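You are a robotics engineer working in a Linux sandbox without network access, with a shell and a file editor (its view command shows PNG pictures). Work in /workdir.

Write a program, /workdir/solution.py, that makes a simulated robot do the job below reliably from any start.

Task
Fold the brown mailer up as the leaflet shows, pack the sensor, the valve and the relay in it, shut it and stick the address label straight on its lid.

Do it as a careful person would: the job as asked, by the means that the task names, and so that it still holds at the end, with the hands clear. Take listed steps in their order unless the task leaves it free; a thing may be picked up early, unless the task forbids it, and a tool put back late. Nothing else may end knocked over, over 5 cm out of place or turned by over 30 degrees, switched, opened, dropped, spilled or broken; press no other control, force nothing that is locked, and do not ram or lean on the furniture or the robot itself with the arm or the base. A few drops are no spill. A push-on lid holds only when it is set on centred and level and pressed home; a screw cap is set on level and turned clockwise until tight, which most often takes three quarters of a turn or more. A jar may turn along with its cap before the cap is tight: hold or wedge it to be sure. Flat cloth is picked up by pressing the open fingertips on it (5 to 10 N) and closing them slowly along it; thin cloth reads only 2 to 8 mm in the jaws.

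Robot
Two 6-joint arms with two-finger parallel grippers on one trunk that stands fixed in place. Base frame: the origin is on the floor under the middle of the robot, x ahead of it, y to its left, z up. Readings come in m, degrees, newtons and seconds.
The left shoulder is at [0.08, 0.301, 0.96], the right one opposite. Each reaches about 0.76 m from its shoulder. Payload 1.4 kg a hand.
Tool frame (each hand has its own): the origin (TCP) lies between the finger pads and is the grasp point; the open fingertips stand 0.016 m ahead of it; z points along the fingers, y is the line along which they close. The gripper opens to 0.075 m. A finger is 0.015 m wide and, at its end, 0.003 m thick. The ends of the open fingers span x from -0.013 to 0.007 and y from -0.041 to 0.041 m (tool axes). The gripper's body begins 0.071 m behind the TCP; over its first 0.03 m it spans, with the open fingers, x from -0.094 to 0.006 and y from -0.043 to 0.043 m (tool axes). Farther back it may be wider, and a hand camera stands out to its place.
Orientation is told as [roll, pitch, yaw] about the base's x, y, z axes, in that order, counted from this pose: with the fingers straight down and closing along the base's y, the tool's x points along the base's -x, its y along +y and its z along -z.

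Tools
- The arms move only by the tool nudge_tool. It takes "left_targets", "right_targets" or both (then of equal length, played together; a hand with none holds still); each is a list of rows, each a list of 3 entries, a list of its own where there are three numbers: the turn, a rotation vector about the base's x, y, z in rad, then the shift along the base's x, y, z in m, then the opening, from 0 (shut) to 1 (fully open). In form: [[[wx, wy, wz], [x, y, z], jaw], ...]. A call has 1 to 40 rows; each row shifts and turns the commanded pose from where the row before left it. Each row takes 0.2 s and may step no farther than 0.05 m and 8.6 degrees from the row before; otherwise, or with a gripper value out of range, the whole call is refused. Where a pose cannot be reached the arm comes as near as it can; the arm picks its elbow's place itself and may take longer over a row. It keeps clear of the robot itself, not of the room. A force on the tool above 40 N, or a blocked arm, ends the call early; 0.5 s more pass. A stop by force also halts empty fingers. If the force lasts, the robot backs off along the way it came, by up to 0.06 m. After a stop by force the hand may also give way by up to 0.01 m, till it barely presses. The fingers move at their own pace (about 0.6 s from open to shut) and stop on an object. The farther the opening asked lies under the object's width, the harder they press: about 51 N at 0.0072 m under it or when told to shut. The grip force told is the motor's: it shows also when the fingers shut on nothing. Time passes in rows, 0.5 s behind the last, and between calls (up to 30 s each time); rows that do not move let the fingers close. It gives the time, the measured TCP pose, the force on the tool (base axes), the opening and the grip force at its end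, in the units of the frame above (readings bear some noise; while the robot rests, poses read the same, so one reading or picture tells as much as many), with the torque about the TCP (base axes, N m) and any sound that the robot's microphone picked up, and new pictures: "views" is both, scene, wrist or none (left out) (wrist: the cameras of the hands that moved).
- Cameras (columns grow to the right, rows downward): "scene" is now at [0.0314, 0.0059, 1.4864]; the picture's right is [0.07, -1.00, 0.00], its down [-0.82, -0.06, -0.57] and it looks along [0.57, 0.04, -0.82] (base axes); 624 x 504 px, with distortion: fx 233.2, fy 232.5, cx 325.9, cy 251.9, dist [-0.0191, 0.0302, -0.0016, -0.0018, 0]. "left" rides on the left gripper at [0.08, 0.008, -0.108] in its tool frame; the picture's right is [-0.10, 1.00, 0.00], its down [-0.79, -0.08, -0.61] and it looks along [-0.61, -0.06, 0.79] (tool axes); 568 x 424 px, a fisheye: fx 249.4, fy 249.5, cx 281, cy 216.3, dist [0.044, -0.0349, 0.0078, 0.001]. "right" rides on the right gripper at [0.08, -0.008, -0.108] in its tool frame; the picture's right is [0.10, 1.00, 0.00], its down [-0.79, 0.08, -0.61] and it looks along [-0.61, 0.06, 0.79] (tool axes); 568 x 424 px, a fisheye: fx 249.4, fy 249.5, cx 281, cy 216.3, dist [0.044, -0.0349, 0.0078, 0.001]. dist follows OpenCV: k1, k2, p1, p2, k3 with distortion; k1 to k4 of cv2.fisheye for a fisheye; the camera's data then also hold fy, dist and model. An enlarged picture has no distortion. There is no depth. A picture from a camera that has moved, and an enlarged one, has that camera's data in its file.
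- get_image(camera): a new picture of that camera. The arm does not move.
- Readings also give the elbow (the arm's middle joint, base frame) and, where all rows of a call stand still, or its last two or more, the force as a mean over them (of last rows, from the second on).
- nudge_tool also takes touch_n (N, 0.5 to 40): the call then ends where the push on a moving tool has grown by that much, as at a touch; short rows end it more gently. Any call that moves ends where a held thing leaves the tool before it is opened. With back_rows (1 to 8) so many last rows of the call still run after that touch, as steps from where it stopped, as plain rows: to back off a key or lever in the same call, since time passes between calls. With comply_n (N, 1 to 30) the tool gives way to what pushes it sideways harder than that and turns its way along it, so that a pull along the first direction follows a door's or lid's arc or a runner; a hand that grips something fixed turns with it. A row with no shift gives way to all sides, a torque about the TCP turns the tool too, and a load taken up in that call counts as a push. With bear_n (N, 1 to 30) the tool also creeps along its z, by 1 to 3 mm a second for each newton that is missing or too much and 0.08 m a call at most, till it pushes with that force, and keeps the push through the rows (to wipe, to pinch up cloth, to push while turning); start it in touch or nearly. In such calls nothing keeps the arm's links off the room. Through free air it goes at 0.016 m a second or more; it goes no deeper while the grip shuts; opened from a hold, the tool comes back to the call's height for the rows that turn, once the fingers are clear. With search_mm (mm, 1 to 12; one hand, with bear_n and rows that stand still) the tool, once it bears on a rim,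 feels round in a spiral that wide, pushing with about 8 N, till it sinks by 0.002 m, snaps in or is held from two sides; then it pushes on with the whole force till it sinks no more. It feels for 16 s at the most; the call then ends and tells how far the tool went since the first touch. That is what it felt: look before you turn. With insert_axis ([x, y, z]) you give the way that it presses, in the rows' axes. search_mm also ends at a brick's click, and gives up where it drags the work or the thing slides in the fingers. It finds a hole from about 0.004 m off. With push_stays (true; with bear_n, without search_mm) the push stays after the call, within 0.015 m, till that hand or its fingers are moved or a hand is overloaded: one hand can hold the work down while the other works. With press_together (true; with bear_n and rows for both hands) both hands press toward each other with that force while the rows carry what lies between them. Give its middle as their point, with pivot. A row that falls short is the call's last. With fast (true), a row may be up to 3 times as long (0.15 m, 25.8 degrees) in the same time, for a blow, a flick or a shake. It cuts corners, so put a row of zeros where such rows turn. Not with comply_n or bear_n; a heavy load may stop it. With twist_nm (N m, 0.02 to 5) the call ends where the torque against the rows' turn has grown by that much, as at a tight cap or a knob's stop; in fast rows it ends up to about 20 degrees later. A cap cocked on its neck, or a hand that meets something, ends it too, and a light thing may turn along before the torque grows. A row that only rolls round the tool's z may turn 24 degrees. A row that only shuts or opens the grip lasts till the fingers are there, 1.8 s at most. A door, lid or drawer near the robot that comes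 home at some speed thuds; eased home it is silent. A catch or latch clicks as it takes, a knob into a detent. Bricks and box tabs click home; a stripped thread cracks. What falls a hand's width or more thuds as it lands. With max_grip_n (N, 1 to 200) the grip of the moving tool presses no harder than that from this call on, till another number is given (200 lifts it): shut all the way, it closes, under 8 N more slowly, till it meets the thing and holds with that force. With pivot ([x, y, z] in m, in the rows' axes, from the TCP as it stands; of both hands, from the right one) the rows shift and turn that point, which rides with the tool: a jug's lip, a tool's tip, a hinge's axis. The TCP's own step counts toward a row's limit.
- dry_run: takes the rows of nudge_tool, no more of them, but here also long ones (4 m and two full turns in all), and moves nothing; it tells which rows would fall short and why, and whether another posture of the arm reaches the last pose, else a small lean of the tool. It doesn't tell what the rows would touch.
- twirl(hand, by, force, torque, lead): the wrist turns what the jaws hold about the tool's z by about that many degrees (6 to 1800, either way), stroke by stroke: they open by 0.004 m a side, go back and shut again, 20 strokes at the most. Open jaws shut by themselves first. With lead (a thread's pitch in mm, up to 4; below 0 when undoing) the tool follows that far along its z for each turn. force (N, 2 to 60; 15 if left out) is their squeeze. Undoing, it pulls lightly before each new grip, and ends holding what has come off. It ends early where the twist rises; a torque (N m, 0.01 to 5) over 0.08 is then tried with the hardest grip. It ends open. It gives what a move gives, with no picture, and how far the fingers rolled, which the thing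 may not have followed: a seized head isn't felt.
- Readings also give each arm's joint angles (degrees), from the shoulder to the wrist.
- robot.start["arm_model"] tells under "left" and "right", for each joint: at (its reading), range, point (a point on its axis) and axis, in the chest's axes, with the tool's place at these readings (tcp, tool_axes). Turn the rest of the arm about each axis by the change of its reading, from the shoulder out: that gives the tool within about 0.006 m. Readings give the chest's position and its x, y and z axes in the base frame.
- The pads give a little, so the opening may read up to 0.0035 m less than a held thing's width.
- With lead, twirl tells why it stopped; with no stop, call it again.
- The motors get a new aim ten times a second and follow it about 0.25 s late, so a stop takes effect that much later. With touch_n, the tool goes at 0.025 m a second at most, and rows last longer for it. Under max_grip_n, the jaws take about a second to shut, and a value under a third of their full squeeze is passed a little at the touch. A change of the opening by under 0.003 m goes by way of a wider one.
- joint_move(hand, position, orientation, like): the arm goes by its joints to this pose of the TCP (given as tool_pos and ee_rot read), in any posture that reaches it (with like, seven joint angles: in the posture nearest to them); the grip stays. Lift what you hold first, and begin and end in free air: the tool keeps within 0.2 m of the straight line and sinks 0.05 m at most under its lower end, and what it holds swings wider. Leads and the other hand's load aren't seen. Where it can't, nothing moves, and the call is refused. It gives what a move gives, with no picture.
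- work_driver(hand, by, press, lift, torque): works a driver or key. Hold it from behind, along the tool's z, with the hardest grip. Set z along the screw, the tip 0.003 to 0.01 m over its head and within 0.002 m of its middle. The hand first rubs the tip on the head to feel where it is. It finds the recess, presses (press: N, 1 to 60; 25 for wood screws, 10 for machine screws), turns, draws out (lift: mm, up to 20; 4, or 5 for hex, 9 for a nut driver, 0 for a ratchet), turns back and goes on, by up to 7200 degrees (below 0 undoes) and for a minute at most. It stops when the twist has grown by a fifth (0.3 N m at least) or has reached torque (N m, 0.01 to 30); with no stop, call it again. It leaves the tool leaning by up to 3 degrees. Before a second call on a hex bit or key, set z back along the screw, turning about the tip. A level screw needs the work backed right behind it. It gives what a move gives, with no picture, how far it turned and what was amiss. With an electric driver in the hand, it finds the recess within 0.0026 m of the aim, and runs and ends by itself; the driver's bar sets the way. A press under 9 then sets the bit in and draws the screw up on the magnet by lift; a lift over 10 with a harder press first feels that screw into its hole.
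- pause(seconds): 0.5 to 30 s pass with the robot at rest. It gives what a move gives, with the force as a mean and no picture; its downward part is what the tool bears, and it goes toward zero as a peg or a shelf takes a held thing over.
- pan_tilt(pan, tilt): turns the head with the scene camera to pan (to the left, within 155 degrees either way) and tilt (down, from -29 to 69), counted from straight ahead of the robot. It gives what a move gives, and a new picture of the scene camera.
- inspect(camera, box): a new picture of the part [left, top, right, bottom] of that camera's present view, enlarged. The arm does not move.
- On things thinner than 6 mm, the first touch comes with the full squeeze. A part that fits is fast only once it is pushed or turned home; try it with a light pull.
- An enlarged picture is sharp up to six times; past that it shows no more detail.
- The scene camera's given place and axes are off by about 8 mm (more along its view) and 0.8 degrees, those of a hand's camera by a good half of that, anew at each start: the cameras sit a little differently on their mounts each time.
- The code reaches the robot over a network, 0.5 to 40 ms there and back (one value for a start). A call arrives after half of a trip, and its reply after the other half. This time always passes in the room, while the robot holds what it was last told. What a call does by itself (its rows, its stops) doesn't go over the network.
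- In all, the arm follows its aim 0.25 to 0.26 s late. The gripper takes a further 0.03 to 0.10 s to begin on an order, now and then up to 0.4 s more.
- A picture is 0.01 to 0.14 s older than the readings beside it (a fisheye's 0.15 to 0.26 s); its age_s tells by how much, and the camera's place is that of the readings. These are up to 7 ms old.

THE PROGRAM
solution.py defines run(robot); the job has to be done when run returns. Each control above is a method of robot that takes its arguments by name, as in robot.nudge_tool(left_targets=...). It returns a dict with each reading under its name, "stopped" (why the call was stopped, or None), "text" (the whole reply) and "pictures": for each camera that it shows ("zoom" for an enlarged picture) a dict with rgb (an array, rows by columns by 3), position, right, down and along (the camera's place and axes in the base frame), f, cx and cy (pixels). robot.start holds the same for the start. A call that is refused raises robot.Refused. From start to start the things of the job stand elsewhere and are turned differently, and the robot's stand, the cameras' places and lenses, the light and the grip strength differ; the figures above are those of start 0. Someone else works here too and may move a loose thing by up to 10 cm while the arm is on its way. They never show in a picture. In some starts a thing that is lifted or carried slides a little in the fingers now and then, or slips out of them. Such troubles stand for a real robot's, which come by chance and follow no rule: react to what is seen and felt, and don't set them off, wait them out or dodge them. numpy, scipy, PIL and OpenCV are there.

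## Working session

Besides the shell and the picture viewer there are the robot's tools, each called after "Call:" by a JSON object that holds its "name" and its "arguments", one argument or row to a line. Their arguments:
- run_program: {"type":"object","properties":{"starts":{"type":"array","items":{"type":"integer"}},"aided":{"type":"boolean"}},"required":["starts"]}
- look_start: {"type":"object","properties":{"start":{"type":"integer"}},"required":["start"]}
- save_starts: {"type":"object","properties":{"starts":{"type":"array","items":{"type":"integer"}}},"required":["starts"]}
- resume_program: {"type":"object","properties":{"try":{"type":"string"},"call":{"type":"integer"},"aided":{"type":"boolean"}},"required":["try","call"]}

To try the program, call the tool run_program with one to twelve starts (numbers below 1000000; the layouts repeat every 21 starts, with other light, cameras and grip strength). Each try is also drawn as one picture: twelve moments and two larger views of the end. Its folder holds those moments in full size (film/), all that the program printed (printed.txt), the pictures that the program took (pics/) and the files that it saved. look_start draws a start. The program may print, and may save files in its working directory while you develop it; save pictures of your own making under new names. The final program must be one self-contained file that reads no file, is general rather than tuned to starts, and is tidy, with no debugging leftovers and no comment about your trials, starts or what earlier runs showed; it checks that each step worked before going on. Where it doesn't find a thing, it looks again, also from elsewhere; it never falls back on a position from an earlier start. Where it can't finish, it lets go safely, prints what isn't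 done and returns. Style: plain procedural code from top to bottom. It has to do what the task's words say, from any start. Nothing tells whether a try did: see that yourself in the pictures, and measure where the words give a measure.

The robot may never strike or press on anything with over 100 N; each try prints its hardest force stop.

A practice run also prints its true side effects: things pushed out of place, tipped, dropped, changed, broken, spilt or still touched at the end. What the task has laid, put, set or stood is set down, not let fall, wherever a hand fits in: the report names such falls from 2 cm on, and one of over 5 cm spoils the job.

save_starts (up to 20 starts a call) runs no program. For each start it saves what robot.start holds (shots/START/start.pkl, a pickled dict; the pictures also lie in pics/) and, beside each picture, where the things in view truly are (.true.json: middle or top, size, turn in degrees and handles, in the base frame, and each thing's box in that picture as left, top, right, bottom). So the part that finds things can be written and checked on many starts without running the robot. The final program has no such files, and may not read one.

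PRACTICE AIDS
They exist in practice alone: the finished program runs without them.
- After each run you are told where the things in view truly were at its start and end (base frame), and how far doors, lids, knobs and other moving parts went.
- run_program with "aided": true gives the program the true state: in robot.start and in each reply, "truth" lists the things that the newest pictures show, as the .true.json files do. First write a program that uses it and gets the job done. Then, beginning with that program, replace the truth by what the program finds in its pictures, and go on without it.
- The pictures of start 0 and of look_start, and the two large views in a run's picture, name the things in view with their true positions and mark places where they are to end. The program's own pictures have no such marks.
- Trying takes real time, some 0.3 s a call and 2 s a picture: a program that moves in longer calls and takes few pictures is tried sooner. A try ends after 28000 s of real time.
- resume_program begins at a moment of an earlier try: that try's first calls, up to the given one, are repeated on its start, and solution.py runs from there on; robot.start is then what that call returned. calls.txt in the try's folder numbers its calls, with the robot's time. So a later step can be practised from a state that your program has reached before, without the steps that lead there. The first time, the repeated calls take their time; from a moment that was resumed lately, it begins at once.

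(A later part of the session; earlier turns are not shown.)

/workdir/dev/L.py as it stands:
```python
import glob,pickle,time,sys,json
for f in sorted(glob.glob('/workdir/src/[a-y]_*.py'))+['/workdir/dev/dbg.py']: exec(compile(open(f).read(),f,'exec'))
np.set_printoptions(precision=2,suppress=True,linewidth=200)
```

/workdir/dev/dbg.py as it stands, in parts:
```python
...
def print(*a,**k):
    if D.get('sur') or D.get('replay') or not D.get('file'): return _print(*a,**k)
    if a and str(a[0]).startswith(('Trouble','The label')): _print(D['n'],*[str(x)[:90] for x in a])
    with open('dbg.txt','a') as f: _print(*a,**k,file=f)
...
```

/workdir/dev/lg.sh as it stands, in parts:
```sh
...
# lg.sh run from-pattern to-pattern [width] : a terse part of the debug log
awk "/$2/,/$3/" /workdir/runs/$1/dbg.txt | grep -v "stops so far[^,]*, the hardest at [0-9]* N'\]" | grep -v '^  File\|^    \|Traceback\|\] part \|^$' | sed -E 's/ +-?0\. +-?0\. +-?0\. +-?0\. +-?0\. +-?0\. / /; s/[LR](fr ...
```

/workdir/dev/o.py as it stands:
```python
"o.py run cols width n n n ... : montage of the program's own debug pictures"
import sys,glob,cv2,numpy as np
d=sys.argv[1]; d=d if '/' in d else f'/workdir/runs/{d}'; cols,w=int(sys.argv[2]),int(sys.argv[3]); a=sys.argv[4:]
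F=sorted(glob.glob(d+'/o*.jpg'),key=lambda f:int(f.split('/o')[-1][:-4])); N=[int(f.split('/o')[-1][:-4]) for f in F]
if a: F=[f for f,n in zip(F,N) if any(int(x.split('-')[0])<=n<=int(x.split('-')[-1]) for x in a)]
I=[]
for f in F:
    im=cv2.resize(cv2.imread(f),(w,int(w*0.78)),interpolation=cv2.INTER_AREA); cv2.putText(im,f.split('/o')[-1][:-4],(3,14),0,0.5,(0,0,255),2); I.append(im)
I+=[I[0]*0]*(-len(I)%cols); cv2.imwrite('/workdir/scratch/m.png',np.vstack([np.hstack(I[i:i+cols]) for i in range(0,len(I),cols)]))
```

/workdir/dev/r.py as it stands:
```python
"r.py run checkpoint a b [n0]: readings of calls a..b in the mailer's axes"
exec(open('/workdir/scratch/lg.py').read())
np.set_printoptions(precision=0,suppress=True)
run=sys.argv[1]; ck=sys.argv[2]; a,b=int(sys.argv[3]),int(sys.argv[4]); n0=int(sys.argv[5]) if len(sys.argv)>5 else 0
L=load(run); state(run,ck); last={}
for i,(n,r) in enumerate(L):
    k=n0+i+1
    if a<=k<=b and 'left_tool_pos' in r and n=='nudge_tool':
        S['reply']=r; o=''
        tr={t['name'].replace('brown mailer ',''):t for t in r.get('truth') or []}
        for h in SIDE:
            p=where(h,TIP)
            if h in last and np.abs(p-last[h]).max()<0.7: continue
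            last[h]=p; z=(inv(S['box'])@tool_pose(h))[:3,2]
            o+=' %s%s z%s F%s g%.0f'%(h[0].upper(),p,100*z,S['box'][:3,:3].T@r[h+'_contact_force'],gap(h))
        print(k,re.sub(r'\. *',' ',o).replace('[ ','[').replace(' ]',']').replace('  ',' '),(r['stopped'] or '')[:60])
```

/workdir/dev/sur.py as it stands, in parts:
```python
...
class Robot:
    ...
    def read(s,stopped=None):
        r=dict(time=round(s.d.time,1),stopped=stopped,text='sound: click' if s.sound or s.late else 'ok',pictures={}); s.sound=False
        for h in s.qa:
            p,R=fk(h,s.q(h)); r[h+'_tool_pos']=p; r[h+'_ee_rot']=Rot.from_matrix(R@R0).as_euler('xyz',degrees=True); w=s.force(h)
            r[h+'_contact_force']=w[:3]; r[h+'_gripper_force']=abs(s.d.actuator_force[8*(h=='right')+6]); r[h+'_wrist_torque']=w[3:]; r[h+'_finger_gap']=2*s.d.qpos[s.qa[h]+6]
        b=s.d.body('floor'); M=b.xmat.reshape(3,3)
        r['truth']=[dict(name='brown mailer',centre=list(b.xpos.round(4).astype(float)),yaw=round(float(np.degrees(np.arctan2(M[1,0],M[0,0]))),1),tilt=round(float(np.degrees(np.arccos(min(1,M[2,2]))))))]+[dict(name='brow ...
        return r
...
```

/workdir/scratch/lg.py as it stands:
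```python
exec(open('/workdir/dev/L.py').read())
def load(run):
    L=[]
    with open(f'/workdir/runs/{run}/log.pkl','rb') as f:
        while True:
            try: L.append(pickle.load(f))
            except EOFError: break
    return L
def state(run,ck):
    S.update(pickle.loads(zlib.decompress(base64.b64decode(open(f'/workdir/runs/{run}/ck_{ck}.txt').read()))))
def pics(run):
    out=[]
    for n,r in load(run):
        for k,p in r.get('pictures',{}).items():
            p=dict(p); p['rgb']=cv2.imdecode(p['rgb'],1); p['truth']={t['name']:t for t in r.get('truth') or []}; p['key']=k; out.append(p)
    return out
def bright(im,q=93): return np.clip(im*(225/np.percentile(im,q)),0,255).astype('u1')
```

View /workdir/scratch/m.png

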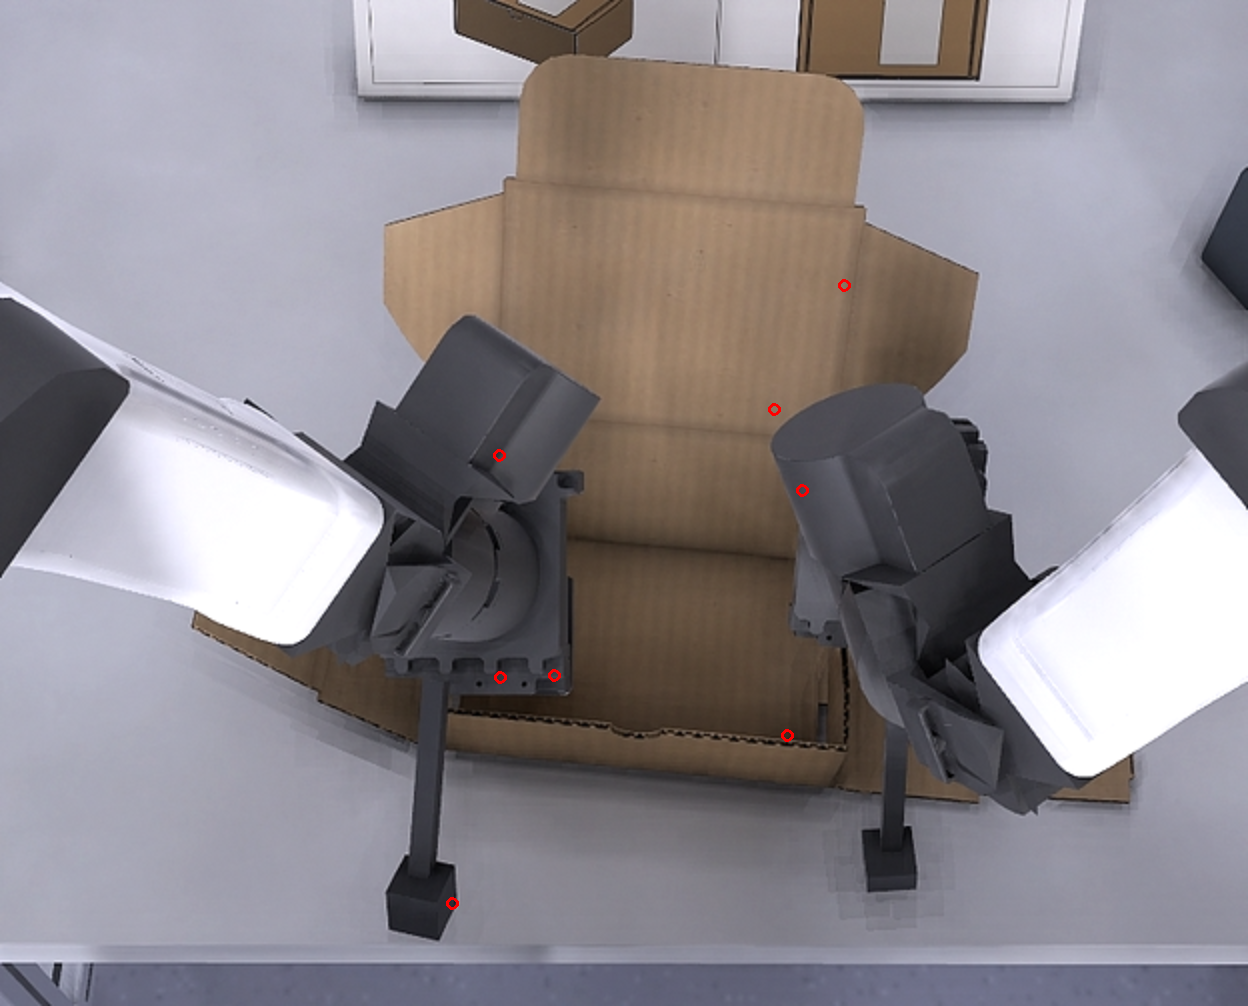

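```bash
cd /workdir; sed -n '/done: the first side flap/,/done: the first side wall/p' runs/065_start2/dbg.txt | sed -E 's/ +/ /g' | cut -c1-230 | tail -14; for k in 3 6 8 10 13 15 16 18; do echo == $k; sed -n '/done: the first side flap/,/done: the second side wall/p' runs/065_start$k/dbg.txt | grep '\] level\|\] up\|look.*lid' | sed -E 's/[LR](front|back)ear=(8[7-9]|9[0-5]) //g; s/ +/ /g' | cut -c1-190; done;  python3 dev/o.py 065_start2 3 420 204-252
```

```text
[208] look [-1.4 0.1 0.2] {'back': 87} 0.63 | Lbackear=88 Lfrontear=91 back=87 front=86 Rfrontear=91 box[-2. -5. 2.] y-0 t0
[210] up [-3.3 -6.9 -3.6] | Lbackear=90 Rinner=13 Rwalltop=15 Lfrontear=91 Router=81 Rfrontear=91 box[-2. -7. 2.] y-0 t0
[211] level [ 0.8 -6.2 -4.7] | Lbackear=92 Rinner=14 Rwalltop=91 Router=81 Lfrontear=91 Rfrontear=91 Rbackear=-46 box[ -4. -10. 1.] y-2 t0
[212] down [-0.1 0.9 4.7] 33.5 | Lbackear=92 Rinner=75 Router=88 Rwalltop=80 Lfrontear=91 Rfrontear=89 Rbackear=-61 back=87 box[ -6. -10. 1.] y-2 t0
[213] down | Lbackear=92 Rinner=74 Router=88 Rwalltop=79 Lfrontear=91 Rfrontear=89 Rbackear=-62 back=87 box[ -6. -10. 2.] y-2 t0
 ! 214 ['stopped in row 3 (right hand): the held thing left the tool; the commanded pose is now the measured one']
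[216] squeezed r at [ 79.8 -25.3 84.3] miss [-6.5 4.8 13.1] rot [-0.4 3.6 -0.8] F [-1.2 2.6 4.2] gap 8.3 grip 58
[216] | Lbackear=92 Rinner=111 Router=90 Rwalltop=69 Lfrontear=90 Rfrontear=90 Rbackear=-71 box[-9. -7. 2.] y-0 t0
 ! 218 ['heard: click, click']
[218] pressed r at [ 88. -27.5 60.1] miss [-3.1 2.7 0.9] rot [ 2.1 0.2 -0.1] F [ 0.3 -0. 21.4] gap 10.2 grip 8
[218] | Lbackear=92 Router=90 Rinner=94 Rwalltop=86 Lfrontear=90 Rfrontear=90 Rbackear=-68 box[-9. -8. 1.] y-0 t0
[223] look [-9.1 5.4 3.1] {'back': 75, 'lid': -4} 0.64 | Lfrontear=84 Louter=1 Lbackear=92 front=87 box[-11. -1. 4.] y3 t1
CHECKPOINT 09 call 223 t 444.5
 done: the first side wall
== 3
[232] up [ 6.6 -9.3 -3.8] | Linner=4 Lwalltop=5 Louter=90 box[0. 2. 1.] y1 t0
[233] level [ -3.5 -14. -15.6] | Lwalltop=97 Linner=12 Louter=90 box[1. 1. 1.] y1 t0
[244] look [ 4. 5.5 -0.9] {'back': 84, 'lid': 0} 0.76 | Lwalltop=87 box[4. 6. 1.] y-0 t0
[253] up [-0.6 3.4 1.8] | Rinner=11 front=91 Linner=92 Louter=90 Lwalltop=87 Rwalltop=13 box[ 4. -5. 2.] y-1 t0
[256] up [-4.9 -5.8 -3.1] | Rinner=6 Rwalltop=7 front=91 Linner=92 Louter=90 Lwalltop=87 Router=90 box[ 4. -5. 2.] y-1 t0
[257] level [ 5.8 -10.9 -15.1] | Rwalltop=90 Rinner=19 Router=90 front=91 Linner=92 Louter=90 Lwalltop=87 box[ 4. -5. 2.] y-1 t0
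[269] look [ 0.3 -3.7 0.3] {'back': 84, 'lid': 0} 0.77 | Rwalltop=88 Router=90 Rinner=92 Lwalltop=87 box[ 1. -2. 1.] y1 t0
== 6
[243] up [ 6.2 -8. -2.8] | Linner=4 Lwalltop=5 Router=1 Louter=90 box[-6. 4. 3.] y1 t1
[244] level [ -5.8 -14.8 -18.1] | Lwalltop=99 Linner=12 Louter=90 Router=1 box[-6. 3. 1.] y1 t0
[255] look [ 7.4 4. -1.6] {'back': 84, 'lid': 0} 0.81 | Lwalltop=88 box[3. 8. 1.] y-1 t0
[264] up [-1.2 1.1 -0.1] | Rinner=7 front=91 Rwalltop=9 Linner=91 Lwalltop=88 Louter=90 Router=90 box[-8. 1. 2.] y1 t0
[267] up [-6. -7.3 -3. ] | Rinner=2 Rwalltop=3 front=91 Linner=91 Lwalltop=88 Louter=90 Router=89 box[-8. 1. 2.] y1 t0
[268] level [ 3.2 -11.2 -12.4] | Rwalltop=90 Router=90 Rinner=21 front=91 Linner=91 Lwalltop=88 Louter=90 box[-8. 1. 2.] y1 t0
[279] look [-4.2 -1.3 1.1] {'back': 84, 'lid': 1} 0.76 | Rwalltop=86 Router=90 Rinner=93 Lwalltop=88 box[-9. 3. 1.] y2 t0
== 8
[205] up [ 7.6 -7.8 -2. ] | Linner=5 Lwalltop=6 Louter=90 box[-4. -0. 1.] y1 t0
[206] level [ -6.2 -15.4 -16.6] | Lwalltop=98 Linner=11 Louter=89 box[-4. -1. 1.] y1 t0
[218] look [ 5.1 6.6 -0.4] {'back': 84, 'lid': 1} 0.81 | Lwalltop=88 box[1. 6. 1.] y1 t0
[228] up [-0.7 -3.9 0.4] | Rinner=10 front=91 Rwalltop=12 Linner=91 Lwalltop=88 Louter=90 Router=90 box[-3. -5. 2.] y-0 t0
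[231] up [-4.5 -9.8 -6.1] | Rinner=4 Rwalltop=5 front=91 Linner=91 Lwalltop=88 Louter=90 Router=90 box[-3. -5. 2.] y-0 t0
[232] level [ 4.5 -13.3 -15.2] | Rwalltop=90 Rinner=22 Router=90 front=91 Linner=91 Lwalltop=88 Louter=90 box[-3. -5. 2.] y-0 t0
[244] look [-0.9 -0.5 1. ] {'back': 84, 'lid': 1} 0.75 | Rwalltop=89 Router=90 Lwalltop=88 Rinner=91 Louter=90 box[-6. -1. 1.] y2 t0
== 10
[223] up [ 6.7 -10.7 -3.2] | Rbackear=85 Linner=5 Lwalltop=6 Louter=90 box[-1. 2. 2.] y1 t1
[224] level [ -3.2 -15.6 -11.4] | Lwalltop=88 Rbackear=85 Linner=18 Louter=90 box[-1. 2. 2.] y1 t1
[236] look [ 1.6 2. -1.8] {'back': 84, 'lid': 0} 0.78 | Rbackear=85 Lwalltop=88 Louter=90 box[1. 4. 1.] y-1 t0
[244] up [-2.9 -1.5 0.2] | Rinner=10 front=91 Rwalltop=12 Linner=92 Lwalltop=88 Louter=90 Router=90 box[-2. -6. 2.] y0 t0
[247] up [-7.1 -7.9 -4.7] | Rinner=3 Rwalltop=4 front=91 Linner=92 Lwalltop=88 Louter=90 Router=90 box[-2. -6. 2.] y0 t0
[248] level [ 0.9 -12. -12.7] | Rwalltop=89 Rinner=21 Router=90 front=91 Linner=92 Lwalltop=88 Louter=90 box[-2. -6. 1.] y0 t0
[260] look [-2.8 -5.7 1. ] {'back': 83, 'lid': 0} 0.77 | Rwalltop=86 Router=90 Rinner=93 Lwalltop=88 Louter=90 box[-3. -4. 1.] y2 t0
== 13
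[198] up [ 6.9 -7.4 -3.2] | Linner=4 Lwalltop=6 Louter=90 box[-2. -5. 1.] y-0 t0
[199] level [ -5.1 -14. -17.5] | Lwalltop=98 Linner=13 Louter=89 box[-2. -6. 1.] y1 t0
[211] look [ 3.3 3.4 -1.1] {'back': 84, 'lid': 0} 0.81 | Lwalltop=88 Louter=90 box[ 2. -2. 1.] y-1 t0
[220] up [-0.7 1.3 2. ] | Rinner=12 front=91 Linner=92 Lwalltop=88 Louter=90 Rwalltop=14 box[ 3. -11. 2.] y-1 t0
[223] up [ -4.5 -11.4 -6.3] | Rinner=6 Rwalltop=7 front=91 Linner=92 Lwalltop=88 Louter=90 Router=90 box[ 3. -11. 2.] y-1 t0
[224] level [ 4. -13.5 -14.3] | Rwalltop=89 Rinner=17 Router=90 front=91 Linner=92 Lwalltop=88 Louter=90 box[ 3. -11. 2.] y-1 t0
[235] look [ 1.7 -3.1 0.8] {'back': 84, 'lid': 1} 0.76 | Rwalltop=89 Lwalltop=88 Router=90 Rinner=90 Louter=90 box[ 0. -9. 1.] y1 t0
== 15
[197] up [ 5.2 -5.8 -3.5] | Linner=3 Lwalltop=4 Louter=90 box[-0. 3. 1.] y0 t0
[198] level [ -6.7 -12. -17.2] | Lwalltop=99 Louter=90 Linner=14 box[1. 2. 1.] y1 t0
[209] look [ 5.4 3.9 -0.4] {'back': 84, 'lid': 0} 0.81 | Lwalltop=88 box[5. 7. 1.] y-1 t0
[219] up [-2.9 0.5 -2.2] | Rinner=12 front=91 Rwalltop=14 Linner=91 Louter=90 Lwalltop=88 Router=90 box[ 1. -2. 2.] y-1 t0
[222] up [-6.1 -8.3 -3.9] | Rinner=5 Rwalltop=6 front=91 Linner=91 Louter=90 Lwalltop=88 Router=90 box[ 1. -2. 2.] y-1 t0
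[223] level [ 1.7 -13.6 -13.3] | Rwalltop=89 Rinner=19 Router=90 front=91 Linner=91 Louter=90 Lwalltop=88 box[ 1. -2. 2.] y-1 t0
[235] look [-0.7 -2.1 1.1] {'back': 84, 'lid': 1} 0.73 | Rwalltop=88 Router=90 Rinner=91 Lwalltop=88 box[-2. 1. 1.] y1 t0
== 16
[190] up [-5.2 -7.7 -3.4] | Rinner=4 Rwalltop=6 Router=90 box[ 4. -2. 2.] y-0 t0
[191] level [ 5.5 -13.8 -16.2] | Rwalltop=99 Router=90 Rinner=14 box[ 3. -3. 1.] y-1 t0
[202] look [-4.8 3.4 1.2] {'back': 84, 'lid': 1} 0.8 | front=88 box[-2. 1. 1.] y1 t0
[211] up [ 0.3 -0.3 -1.4] | Linner=13 front=91 Lwalltop=16 Rinner=91 Router=90 Rwalltop=88 Louter=90 box[ -2. -10. 2.] y2 t0
[214] up [ 5.4 -7.8 -1. ] | Linner=6 Lwalltop=9 front=91 Rinner=91 Router=90 Rwalltop=88 Louter=90 box[ -2. -10. 1.] y2 t0
[215] level [ -4.4 -14.4 -14.6] | Lwalltop=90 Linner=18 Louter=90 front=91 Rinner=91 Router=90 Rwalltop=88 box[ -2. -10. 1.] y2 t0
[227] look [-1.8 -4.5 0.7] {'back': 84, 'lid': 1} 0.75 | Lwalltop=88 Louter=90 Linner=91 front=91 box[ 1. -7. 1.] y0 t0
== 18
[185] up [ 7. -6.9 -4.4] | Linner=6 Lwalltop=8 Louter=90 box[ 3. -2. 1.] y-1 t0
[186] level [ -2.8 -14.5 -17.6] | Lwalltop=99 Louter=90 Linner=14 box[ 4. -3. 1.] y0 t0
[197] look [ 3.1 3.2 -0.8] {'back': 84, 'lid': 1} 0.81 | Lwalltop=88 Louter=90 Linner=92 box[7. 1. 1.] y-2 t0
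[205] up [ 0.3 0.8 -1.9] | Rinner=13 front=91 Linner=92 Louter=90 Lwalltop=88 Rwalltop=16 box[ 7. -8. 2.] y-1 t0
[208] up [-6.3 -8.1 -3.4] | Rinner=7 Rwalltop=11 front=91 Linner=92 Louter=90 Lwalltop=88 Router=90 box[ 7. -9. 2.] y-1 t0
[209] level [ 5.4 -12.3 -14. ] | Rwalltop=88 Rinner=15 Router=90 front=91 Linner=92 Louter=90 Lwalltop=88 box[ 7. -9. 1.] y-1 t0
[222] look [-0.9 -3.7 0.9] {'back': 84, 'lid': 1} 0.74 | Lwalltop=88 Louter=90 Linner=92 Rwalltop=88 box[ 3. -5. 1.] y1 t0
```

View /workdir/scratch/m.png

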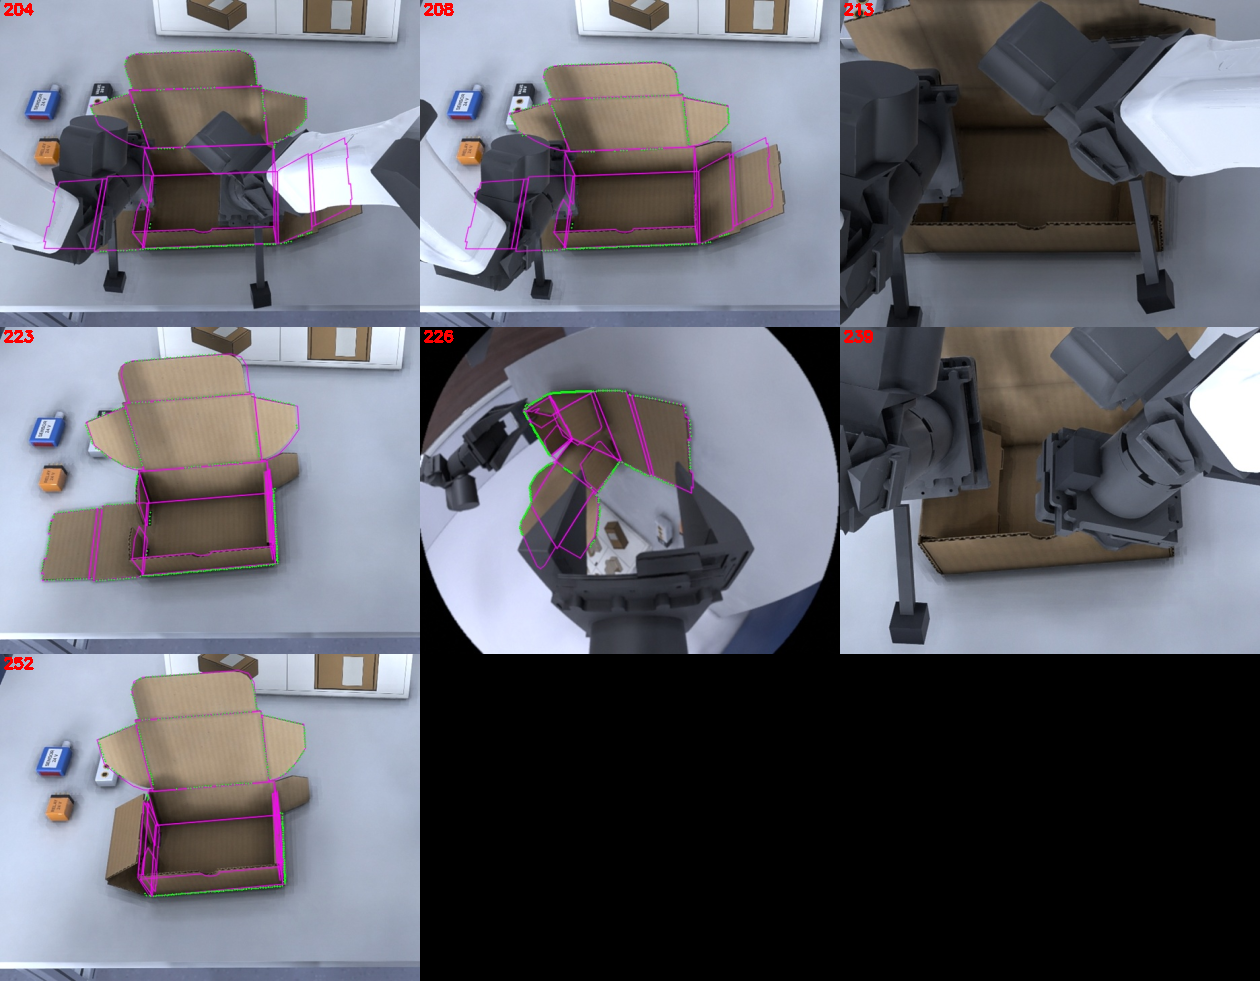

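```bash
cd /workdir; sed -n '/done: the front wall/,/ 208\]/p' runs/065_start2/dbg.txt | sed -E 's/ +/ /g' | cut -c1-210 | head -36; python3 dev/o.py 065_start2 3 420 140-198; python3 dev/r.py 065_start2 05 124 146
```

```text
 done: the front wall
[134] look right [-1.1 0.2 0. ] [-0.1 -0.3 -0.1 0.1 0. 0.2] 0.95 | Lbackear=90 box[-2. -6. 1.] y0 t0
[138] in [-3.3 -2.2 1.3] | Lbackear=90 box[-1. -6. 2.] y-0 t0
[143] catch True [ 6. -2.5 -16.4] | Rbackear=21 Lbackear=90 box[-1. -6. 2.] y-0 t0
[149] look [-1.2 1.3 0.5] {'back_earR': 91} 0.88 | Lfrontear=-40 front=88 Lbackear=90 Rfrontear=-40 box[-3. -4. 1.] y-0 t0
CHECKPOINT 05 call 149 t 278.0
 done: the right back ear
[149] ear 0.26 -42 | Lfrontear=-40 front=88 Lbackear=90 Rfrontear=-40 box[-2. -5. 1.] y-0 t0
[152] look left [-0.3 -0.4 -0.5] [ 0.1 -0.1 2. -0.1 -0.5 0.3] 0.91 | Lfrontear=-40 Rfrontear=-40 front=88 Rbackear=10 box[-2. -5. 1.] y-0 t0
[155] ear [-1.6 -2.6 2. ] | Lfrontear=172 Rfrontear=-40 front=90 Lbackear=90 box[-3. -7. 2.] y1 t0
[159] look [-1.5 -2. 1.3] {'front': 87} 0.87 | Lfrontear=92 front=89 Lbackear=90 Rfrontear=-40 box[-3. -7. 2.] y1 t0
[159] ear 0.19 93 | Lfrontear=92 front=89 Lbackear=90 Rfrontear=-40 box[-2. -5. 2.] y-0 t0
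CHECKPOINT 06 call 159 t 304.4
 done: the left front ear
[159] ear 0.22 -42 | Lfrontear=92 front=89 Lbackear=90 Rfrontear=-40 box[-2. -5. 2.] y-0 t0
[162] look right [ 0.4 -0.1 0.1] [ 0. 0.1 -0.6 -0.1 0. -0. ] 0.92 | Rfrontear=-40 Lfrontear=92 front=89 Lbackear=90 box[-2. -5. 2.] y-0 t0
[167] ear [-2.3 -3.2 2.3] | Rfrontear=172 Lfrontear=92 front=90 Rbackear=10 Lbackear=90 box[-2. -6. 2.] y-0 t0
[171] look [ 0.2 -0.9 -0.3] {'front': 87} 0.88 | Lfrontear=92 front=89 Lbackear=90 Rfrontear=92 box[-1. -6. 2.] y-0 t0
[171] ear 0.23 90 | Lfrontear=92 front=89 Lbackear=90 Rfrontear=92 box[-1. -5. 2.] y-0 t0
CHECKPOINT 07 call 171 t 336.6
 done: the right front ear
[174] look right [-1.9 -1. -0.2] [ 0.2 -0.5 2.1 0.5 -0.8 -0.4] 0.89 | Lfrontear=92 front=89 Rfrontear=92 Lbackear=90 box[-1. -5. 2.] y-0 t0
[179] down | Rinner=5 Lfrontear=92 Rwalltop=6 front=90 Router=12 Rfrontear=92 Rbackear=10 Lbackear=90 box[ 1. -6. 2.] y0 t0
[180] up [-3.4 0.7 3.9] | Rinner=12 Lfrontear=92 front=90 Rwalltop=14 Router=90 Rfrontear=92 Lbackear=90 box[ 1. -6. 2.] y0 t0
[184] look [ 2.3 -0.8 -0.1] {'outerR': 45} 0.87 | Lfrontear=92 front=89 Lbackear=90 Rfrontear=92 Rinner=1 box[ 1. -6. 2.] y0 t0
CHECKPOINT 08 call 184 t 368.6
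 done: the first side flap
[190] raised l at [-91.4 56.1 45.8] miss [-1.4 -3. -3.9] rot [-1.6 -1. 0.3] F [-0.6 -0.2 8.5] gap 2.1 grip 60
[191] look [-2.9 -1.3 1.4] {'back': 58} 0.67 | Lbackear=89 Rfrontear=92 front=89 Lfrontear=92 Router=33 back=57 Rwalltop=1 box[-4. -6. 1.] y1 t0
[197] raised l at [-91.4 39.5 43. ] miss [-1.4 -2. -3.5] rot [-1.3 -0.7 0.2] F [-0.4 2.8 6.9] gap 2.3 grip 60
[198] look [-2.3 1.2 1. ] {'back': 78} 0.71 | Lbackear=89 Rfrontear=91 front=88 Lfrontear=91 Router=33 back=77 Rwalltop=1 box[-4. -4. 1.] y1 t0
[203] raised l at [-93. 29.7 37.8] miss [-3. -5.9 -6. ] rot [-2.2 -0.5 0.3] F [-0.7 0. 7.8] gap 2.3 grip 60
[204] look [-2.9 -0.8 2. ] {'back': 82} 0.67 | Lbackear=88 Rfrontear=91 front=86 Lfrontear=91 Router=34 back=82 Rwalltop=1 box[-5. -6. 1.] y2 t0
[208] look [-1.4 0.1 0.2] {'back': 87} 0.63 | Lbackear=88 Lfrontear=91 back=87 front=86 Rfrontear=91 box[-2. -5. 2.] y-0 t0
[210] up [-3.3 -6.9 -3.6] | Lbackear=90 Rinner=13 Rwalltop=15 Lfrontear=91 Router=81 Rfrontear=91 box[-2. -7. 2.] y-0 t0
[211] level [ 0.8 -6.2 -4.7] | Lbackear=92 Rinner=14 Rwalltop=91 Router=81 Lfrontear=91 Rfrontear=91 Rbackear=-46 box[ -4. -10. 1.] y-2 t0
124  L[-33 -105 20] z[37 28 -89] F[0 2 -1] g75 R[20 -29 -1] z[-76 -1 -65] F[4 -1 19] g0 
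125  L[-32 -88 37] z[49 25 -83] F[-1 0 1] g75 R[20 -28 -1] z[-76 -1 -65] F[3 -3 19] g0 
126  L[-33 -86 37] z[48 27 -84] F[-1 -0 0] g75 R[30 24 -1] z[-76 -1 -65] F[2 -3 17] g0 
127  L[-32 3 26] z[59 26 -76] F[-5 -14 29] g24 R[29 21 -1] z[-76 -2 -64] F[1 2 15] g0 
128  L[-31 -70 58] z[58 26 -78] F[0 2 -0] g56 R[30 24 -1] z[-77 -1 -64] F[2 -2 17] g0 
129  L[-29 -61 133] z[58 29 -76] F[-1 -1 -1] g56 R[24 28 77] z[-79 -0 -62] F[-1 -0 -1] g0 
130  L[-261 -146 201] z[ 0 -1 -100] F[2 -3 -1] g75 R[539 -106 205] z[ -1 1 -100] F[1 3 1] g75 
132  L[-37 73 27] z[26 37 -89] F[-0 -0 -0] g0 R[117 76 27] z[-6 28 -96] F[1 1 1] g75 
135  L[-38 80 6] z[28 40 -87] F[-1 -2 21] g0 R[111 83 14] z[-8 31 -95] F[0 -0 1] g75 
136  R[116 88 14] z[-7 31 -95] F[3 -4 1] g75 
137  R[115 87 13] z[-7 30 -95] F[4 -4 1] g75 
138  L[-34 79 7] z[30 39 -87] F[-5 -2 21] g0 R[105 86 6] z[-8 29 -95] F[6 -4 7] g75 
139  R[103 86 7] z[-9 29 -95] F[8 -4 3] g75 
140  R[103 86 8] z[-9 30 -95] F[7 -2 -1] g75 
141  
142  R[102 85 19] z[-8 36 -93] F[3 4 -0] g75 
143  R[100 85 27] z[-6 41 -91] F[4 4 0] g75 
144  L[-37 80 7] z[29 40 -87] F[-2 -4 21] g0 R[120 92 19] z[-7 33 -94] F[2 -4 1] g75 
145  L[-38 81 6] z[29 40 -87] F[-3 -3 20] g0 R[124 86 4] z[ 2 45 -89] F[17 -4 21] g24 
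146  R[96 90 40] z[-25 48 -84] F[-3 3 -1] g43 
```

View /workdir/scratch/m.png

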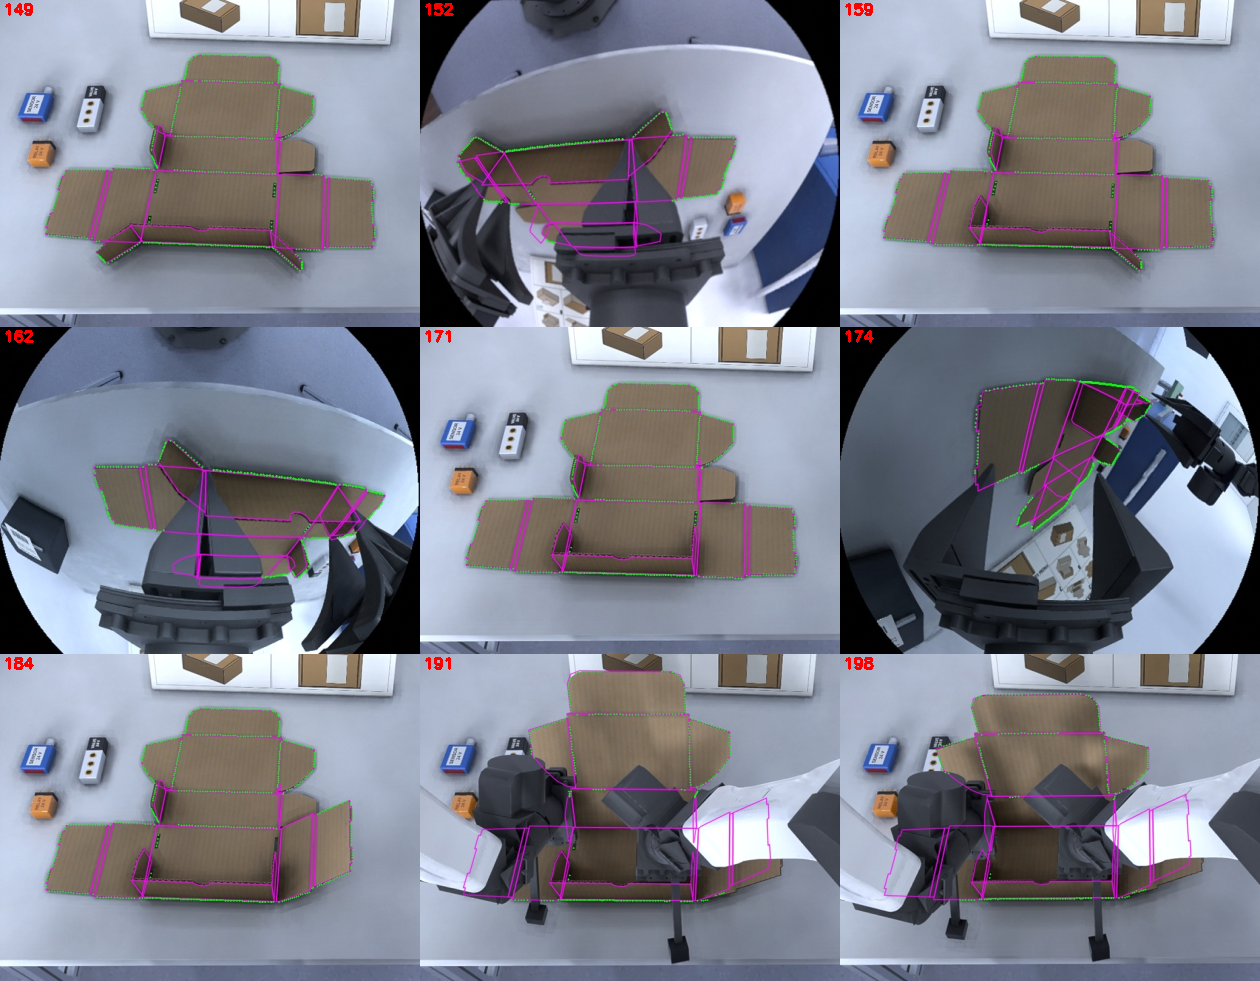

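```bash
cd /workdir; cat dev/dbg.py | head -80; cat > scratch/t.py <<'E'
exec(open('/workdir/scratch/lg.py').read())
L=load('065_start2')
for k in (144,145,146):
    r=L[k-1][1]; print(k,r['time'],r['right_joint angles'],r['right_wrist_torque'],r['right_gripper_force'],[l for l in r['text'].split('\n') if ':' not in l[:28]])
E
python3 scratch/t.py; grep -h 'catch' runs/06[2-5]_start*/dbg.txt | sed -E 's/ +/ /g' | cut -c1-90 | head -70 | column -c 200
```

```text
def overlay(pic,T,folds,up=1):
    im=cv2.resize(pic['rgb'],None,fx=up,fy=up,interpolation=cv2.INTER_CUBIC); im=np.clip(im*(225/np.percentile(im,95)),0,255).astype('u1').copy(); poses=panel_poses(folds)
    for name,(rim,_) in RIMS.items():
        p=project(pic,at(T@poses[name],rim.mean(0))); cv2.polylines(im,[(np.clip((p+.5)*up-.5,-3000,3000)*8).astype('i4')],True,(255,0,255),1,cv2.LINE_AA,3)
    for p in match(pic,T,folds,3)[2]: cv2.circle(im,tuple(((p+.5)*up).astype(int)),1,(0,255,0),-1)
    return im
def sheet(I,cols=3,w=None,out='/workdir/scratch/m.png'):
    w=w or I[0].shape[1]; h=int(w*I[0].shape[0]/I[0].shape[1]); I=[cv2.resize(i,(w,h),interpolation=cv2.INTER_AREA) for i in I]; I+=[I[0]*0]*(-len(I)%cols)
    cv2.imwrite(out,np.vstack([np.hstack(I[i:i+cols]) for i in range(0,len(I),cols)])[...,::-1])
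import pickle,zlib,base64,traceback,time
np.set_printoptions(precision=1,suppress=True,linewidth=200)
D=dict(n=0,k=0,truth={})
_call=call
def call(name,**kw):
    r=_call(name,**kw); D['n']+=1
    if not D.get('sur') and not D.get('replay'):
        with open('log.pkl','ab') as f: pickle.dump((name,{**r,'pictures':{k:{**p,'rgb':cv2.imencode('.png',p['rgb'])[1]} for k,p in (r.get('pictures') or {}).items()}}),f)
    if r.get('truth'): D['truth']={t['name'].replace('brown mailer ',''):t for t in r['truth']}; D['tn']=D['n']
    ex=[l for l in r.get('text','').split('\n') if l and name=='nudge_tool' and not l.startswith(('left_','right_','time','chest','head','left joint','right joint','stops so far'))]
    if ex: print('  !',D['n'],ex)
    return r
_ov=overlay
def debug(*a,overlay=None):
    print('[%d]'%D['n'],*a,end='')
    if overlay and 'rgb' in overlay[0]:
        cv2.imwrite('o%03d.jpg'%D['n'],_ov(*overlay)[...,::-1])
        pickle.dump(({k:v for k,v in overlay[0].items() if k not in('brown','pale','warm','valid','red')},*overlay[1:]),open('o%03d.pkl'%D['n'],'wb'))
    print(' '+truths() if D.get('tn')==D['n'] else '')
def truths():
    T=D['truth']; o=' '.join('%s=%.0f'%(k.replace('left ','L').replace('right ','R').replace(' wall','').replace(' ',''),v['now']) for k,v in T.items() if abs(v.get('now',0))>0.7)
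    if 'brown mailer' in T: t=T['brown mailer']; o+=' box%s y%.0f t%d'%(at(inv(S['box']),np.array(t['centre'])*1000).round(0),wrap(t['yaw']-heading(S['box'])),t['tilt'])
    return '| '+o
def rep(h,tag=''):
    print('[%d]'%D['n'],tag,h[0],'at',where(h),'miss',miss(h),'rot',S['box'][:3,:3].T@rotvec(tool_pose(h)@inv(S[h]['way']['pose'])),'F',S['box'][:3,:3].T@S['reply'][h+'_contact_force'],'gap %.1f grip %.0f'%(gap(h),S['reply'][h+'_gripper_force']))
def peek(tag='',cam='scene',c=(0,0,30),half=170):
    if D.get('sur'): call('inspect')
    elif cam=='scene': p=enlarged(at(S['box'],c),half)
    else: p=picture(cam)
    debug(tag)
    if not D.get('sur') and not D.get('replay'): cv2.imwrite('o%03d.jpg'%D['n'],np.clip(p['rgb'][...,::-1]*(225/np.percentile(p['rgb'],95)),0,255).astype("u1"))
def checkpoint(name):
    st={k:v for k,v in S.items() if k not in('robot','reply','view','picture')}; st['view']={k:(v if k!='rgb' else np.zeros(v.shape,'u1')) for k,v in S['view'].items() if k not in('brown','pale','warm','valid','red')}
    st['reply']={k:v for k,v in S['reply'].items() if k not in('pictures','truth')}
    open('ck_%s.txt'%name,'w').write(base64.b64encode(zlib.compress(pickle.dumps(st))).decode()); print('CHECKPOINT',name,'call',D['n'],'t',S['reply']['time'])
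    open('ck_%s.n'%name,'w').write(str(D['n']))
def restore(robot):
    t,n=STATE[min(STATE,key=lambda t:abs(t-robot.start['time']))]; S.update(pickle.loads(zlib.decompress(base64.b64decode(t)))); S['robot']=robot; D['n']=n
_print=print
def print(*a,**k):
    if D.get('sur') or D.get('replay') or not D.get('file'): return _print(*a,**k)
    if a and str(a[0]).startswith(('Trouble','The label')): _print(D['n'],*[str(x)[:90] for x in a])
    with open('dbg.txt','a') as f: _print(*a,**k,file=f)
def parts_truth():
    T=D['truth']; b=T.get('brown mailer')
    if not b: return ''
    B=flat_pose(b['centre'][0]*1000,b['centre'][1]*1000,b['yaw'])
    return [(k[0],at(inv(B),np.array(T[k]['centre'])*1000).round().tolist(),round(wrap(T[k]['yaw']-b['yaw'])),round(T[k]['tilt'])) for k in PARTS if k in T and np.linalg.norm(np.subtract(T[k]['centre'],b['centre']))<0.15]

_move=move
def move(step=30,rest=0,options=None,**ways):
    for h,ws in ways.items():
        m=min((margin(h,w['pose']),i) for i,w in enumerate(ws))
        if m[0]<-1: print('  margin',D['n']+1,h,round(m[0]),m[1],joints_for(h,ws[m[1]]['pose']).round())
    return _move(step,rest,options,**ways)

def label_truth():
    T=D['truth']; b=T.get('brown mailer'); l=[v for k,v in T.items() if 'label' in k and 'feed' not in k]
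    if not b or not l: return ''
    return at(inv(flat_pose(b['centre'][0]*1000,b['centre'][1]*1000,b['yaw'])),np.array(l[0]['centre'])*1000),round(wrap(l[0]['yaw']-b['yaw'],90),1),l[0].get('tilt')
144 262.7 [35.6, 59.4, 0.0, 62.5, 42.4, 98.5, 42.6] [0.05, -0.04, -0.04] 0.0 ["left joints allow a turn about the tool's z of: [130.0, -110.0]", "right joints allow a turn about the tool's z of: [70.0, -160.0]"]
145 269.3 [38.6, 56.4, 0.0, 73.3, 32.3, 107.8, 47.0] [0.11, -0.02, 0.14] 4.4 ["left joints allow a turn about the tool's z of: [130.0, -110.0]", "right joints allow a turn about the tool's z of: [60.0, -170.0]"]
146 272.1 [36.7, 47.3, 0.0, 85.8, 16.4, 96.2, 46.7] [-0.05, 0.07, -0.01] 0.1 ["left joints allow a turn about the tool's z of: [130.0, -110.0]", "right joints allow a turn about the tool's z of: [70.0, -170.0]"]bash: column: command not found
```

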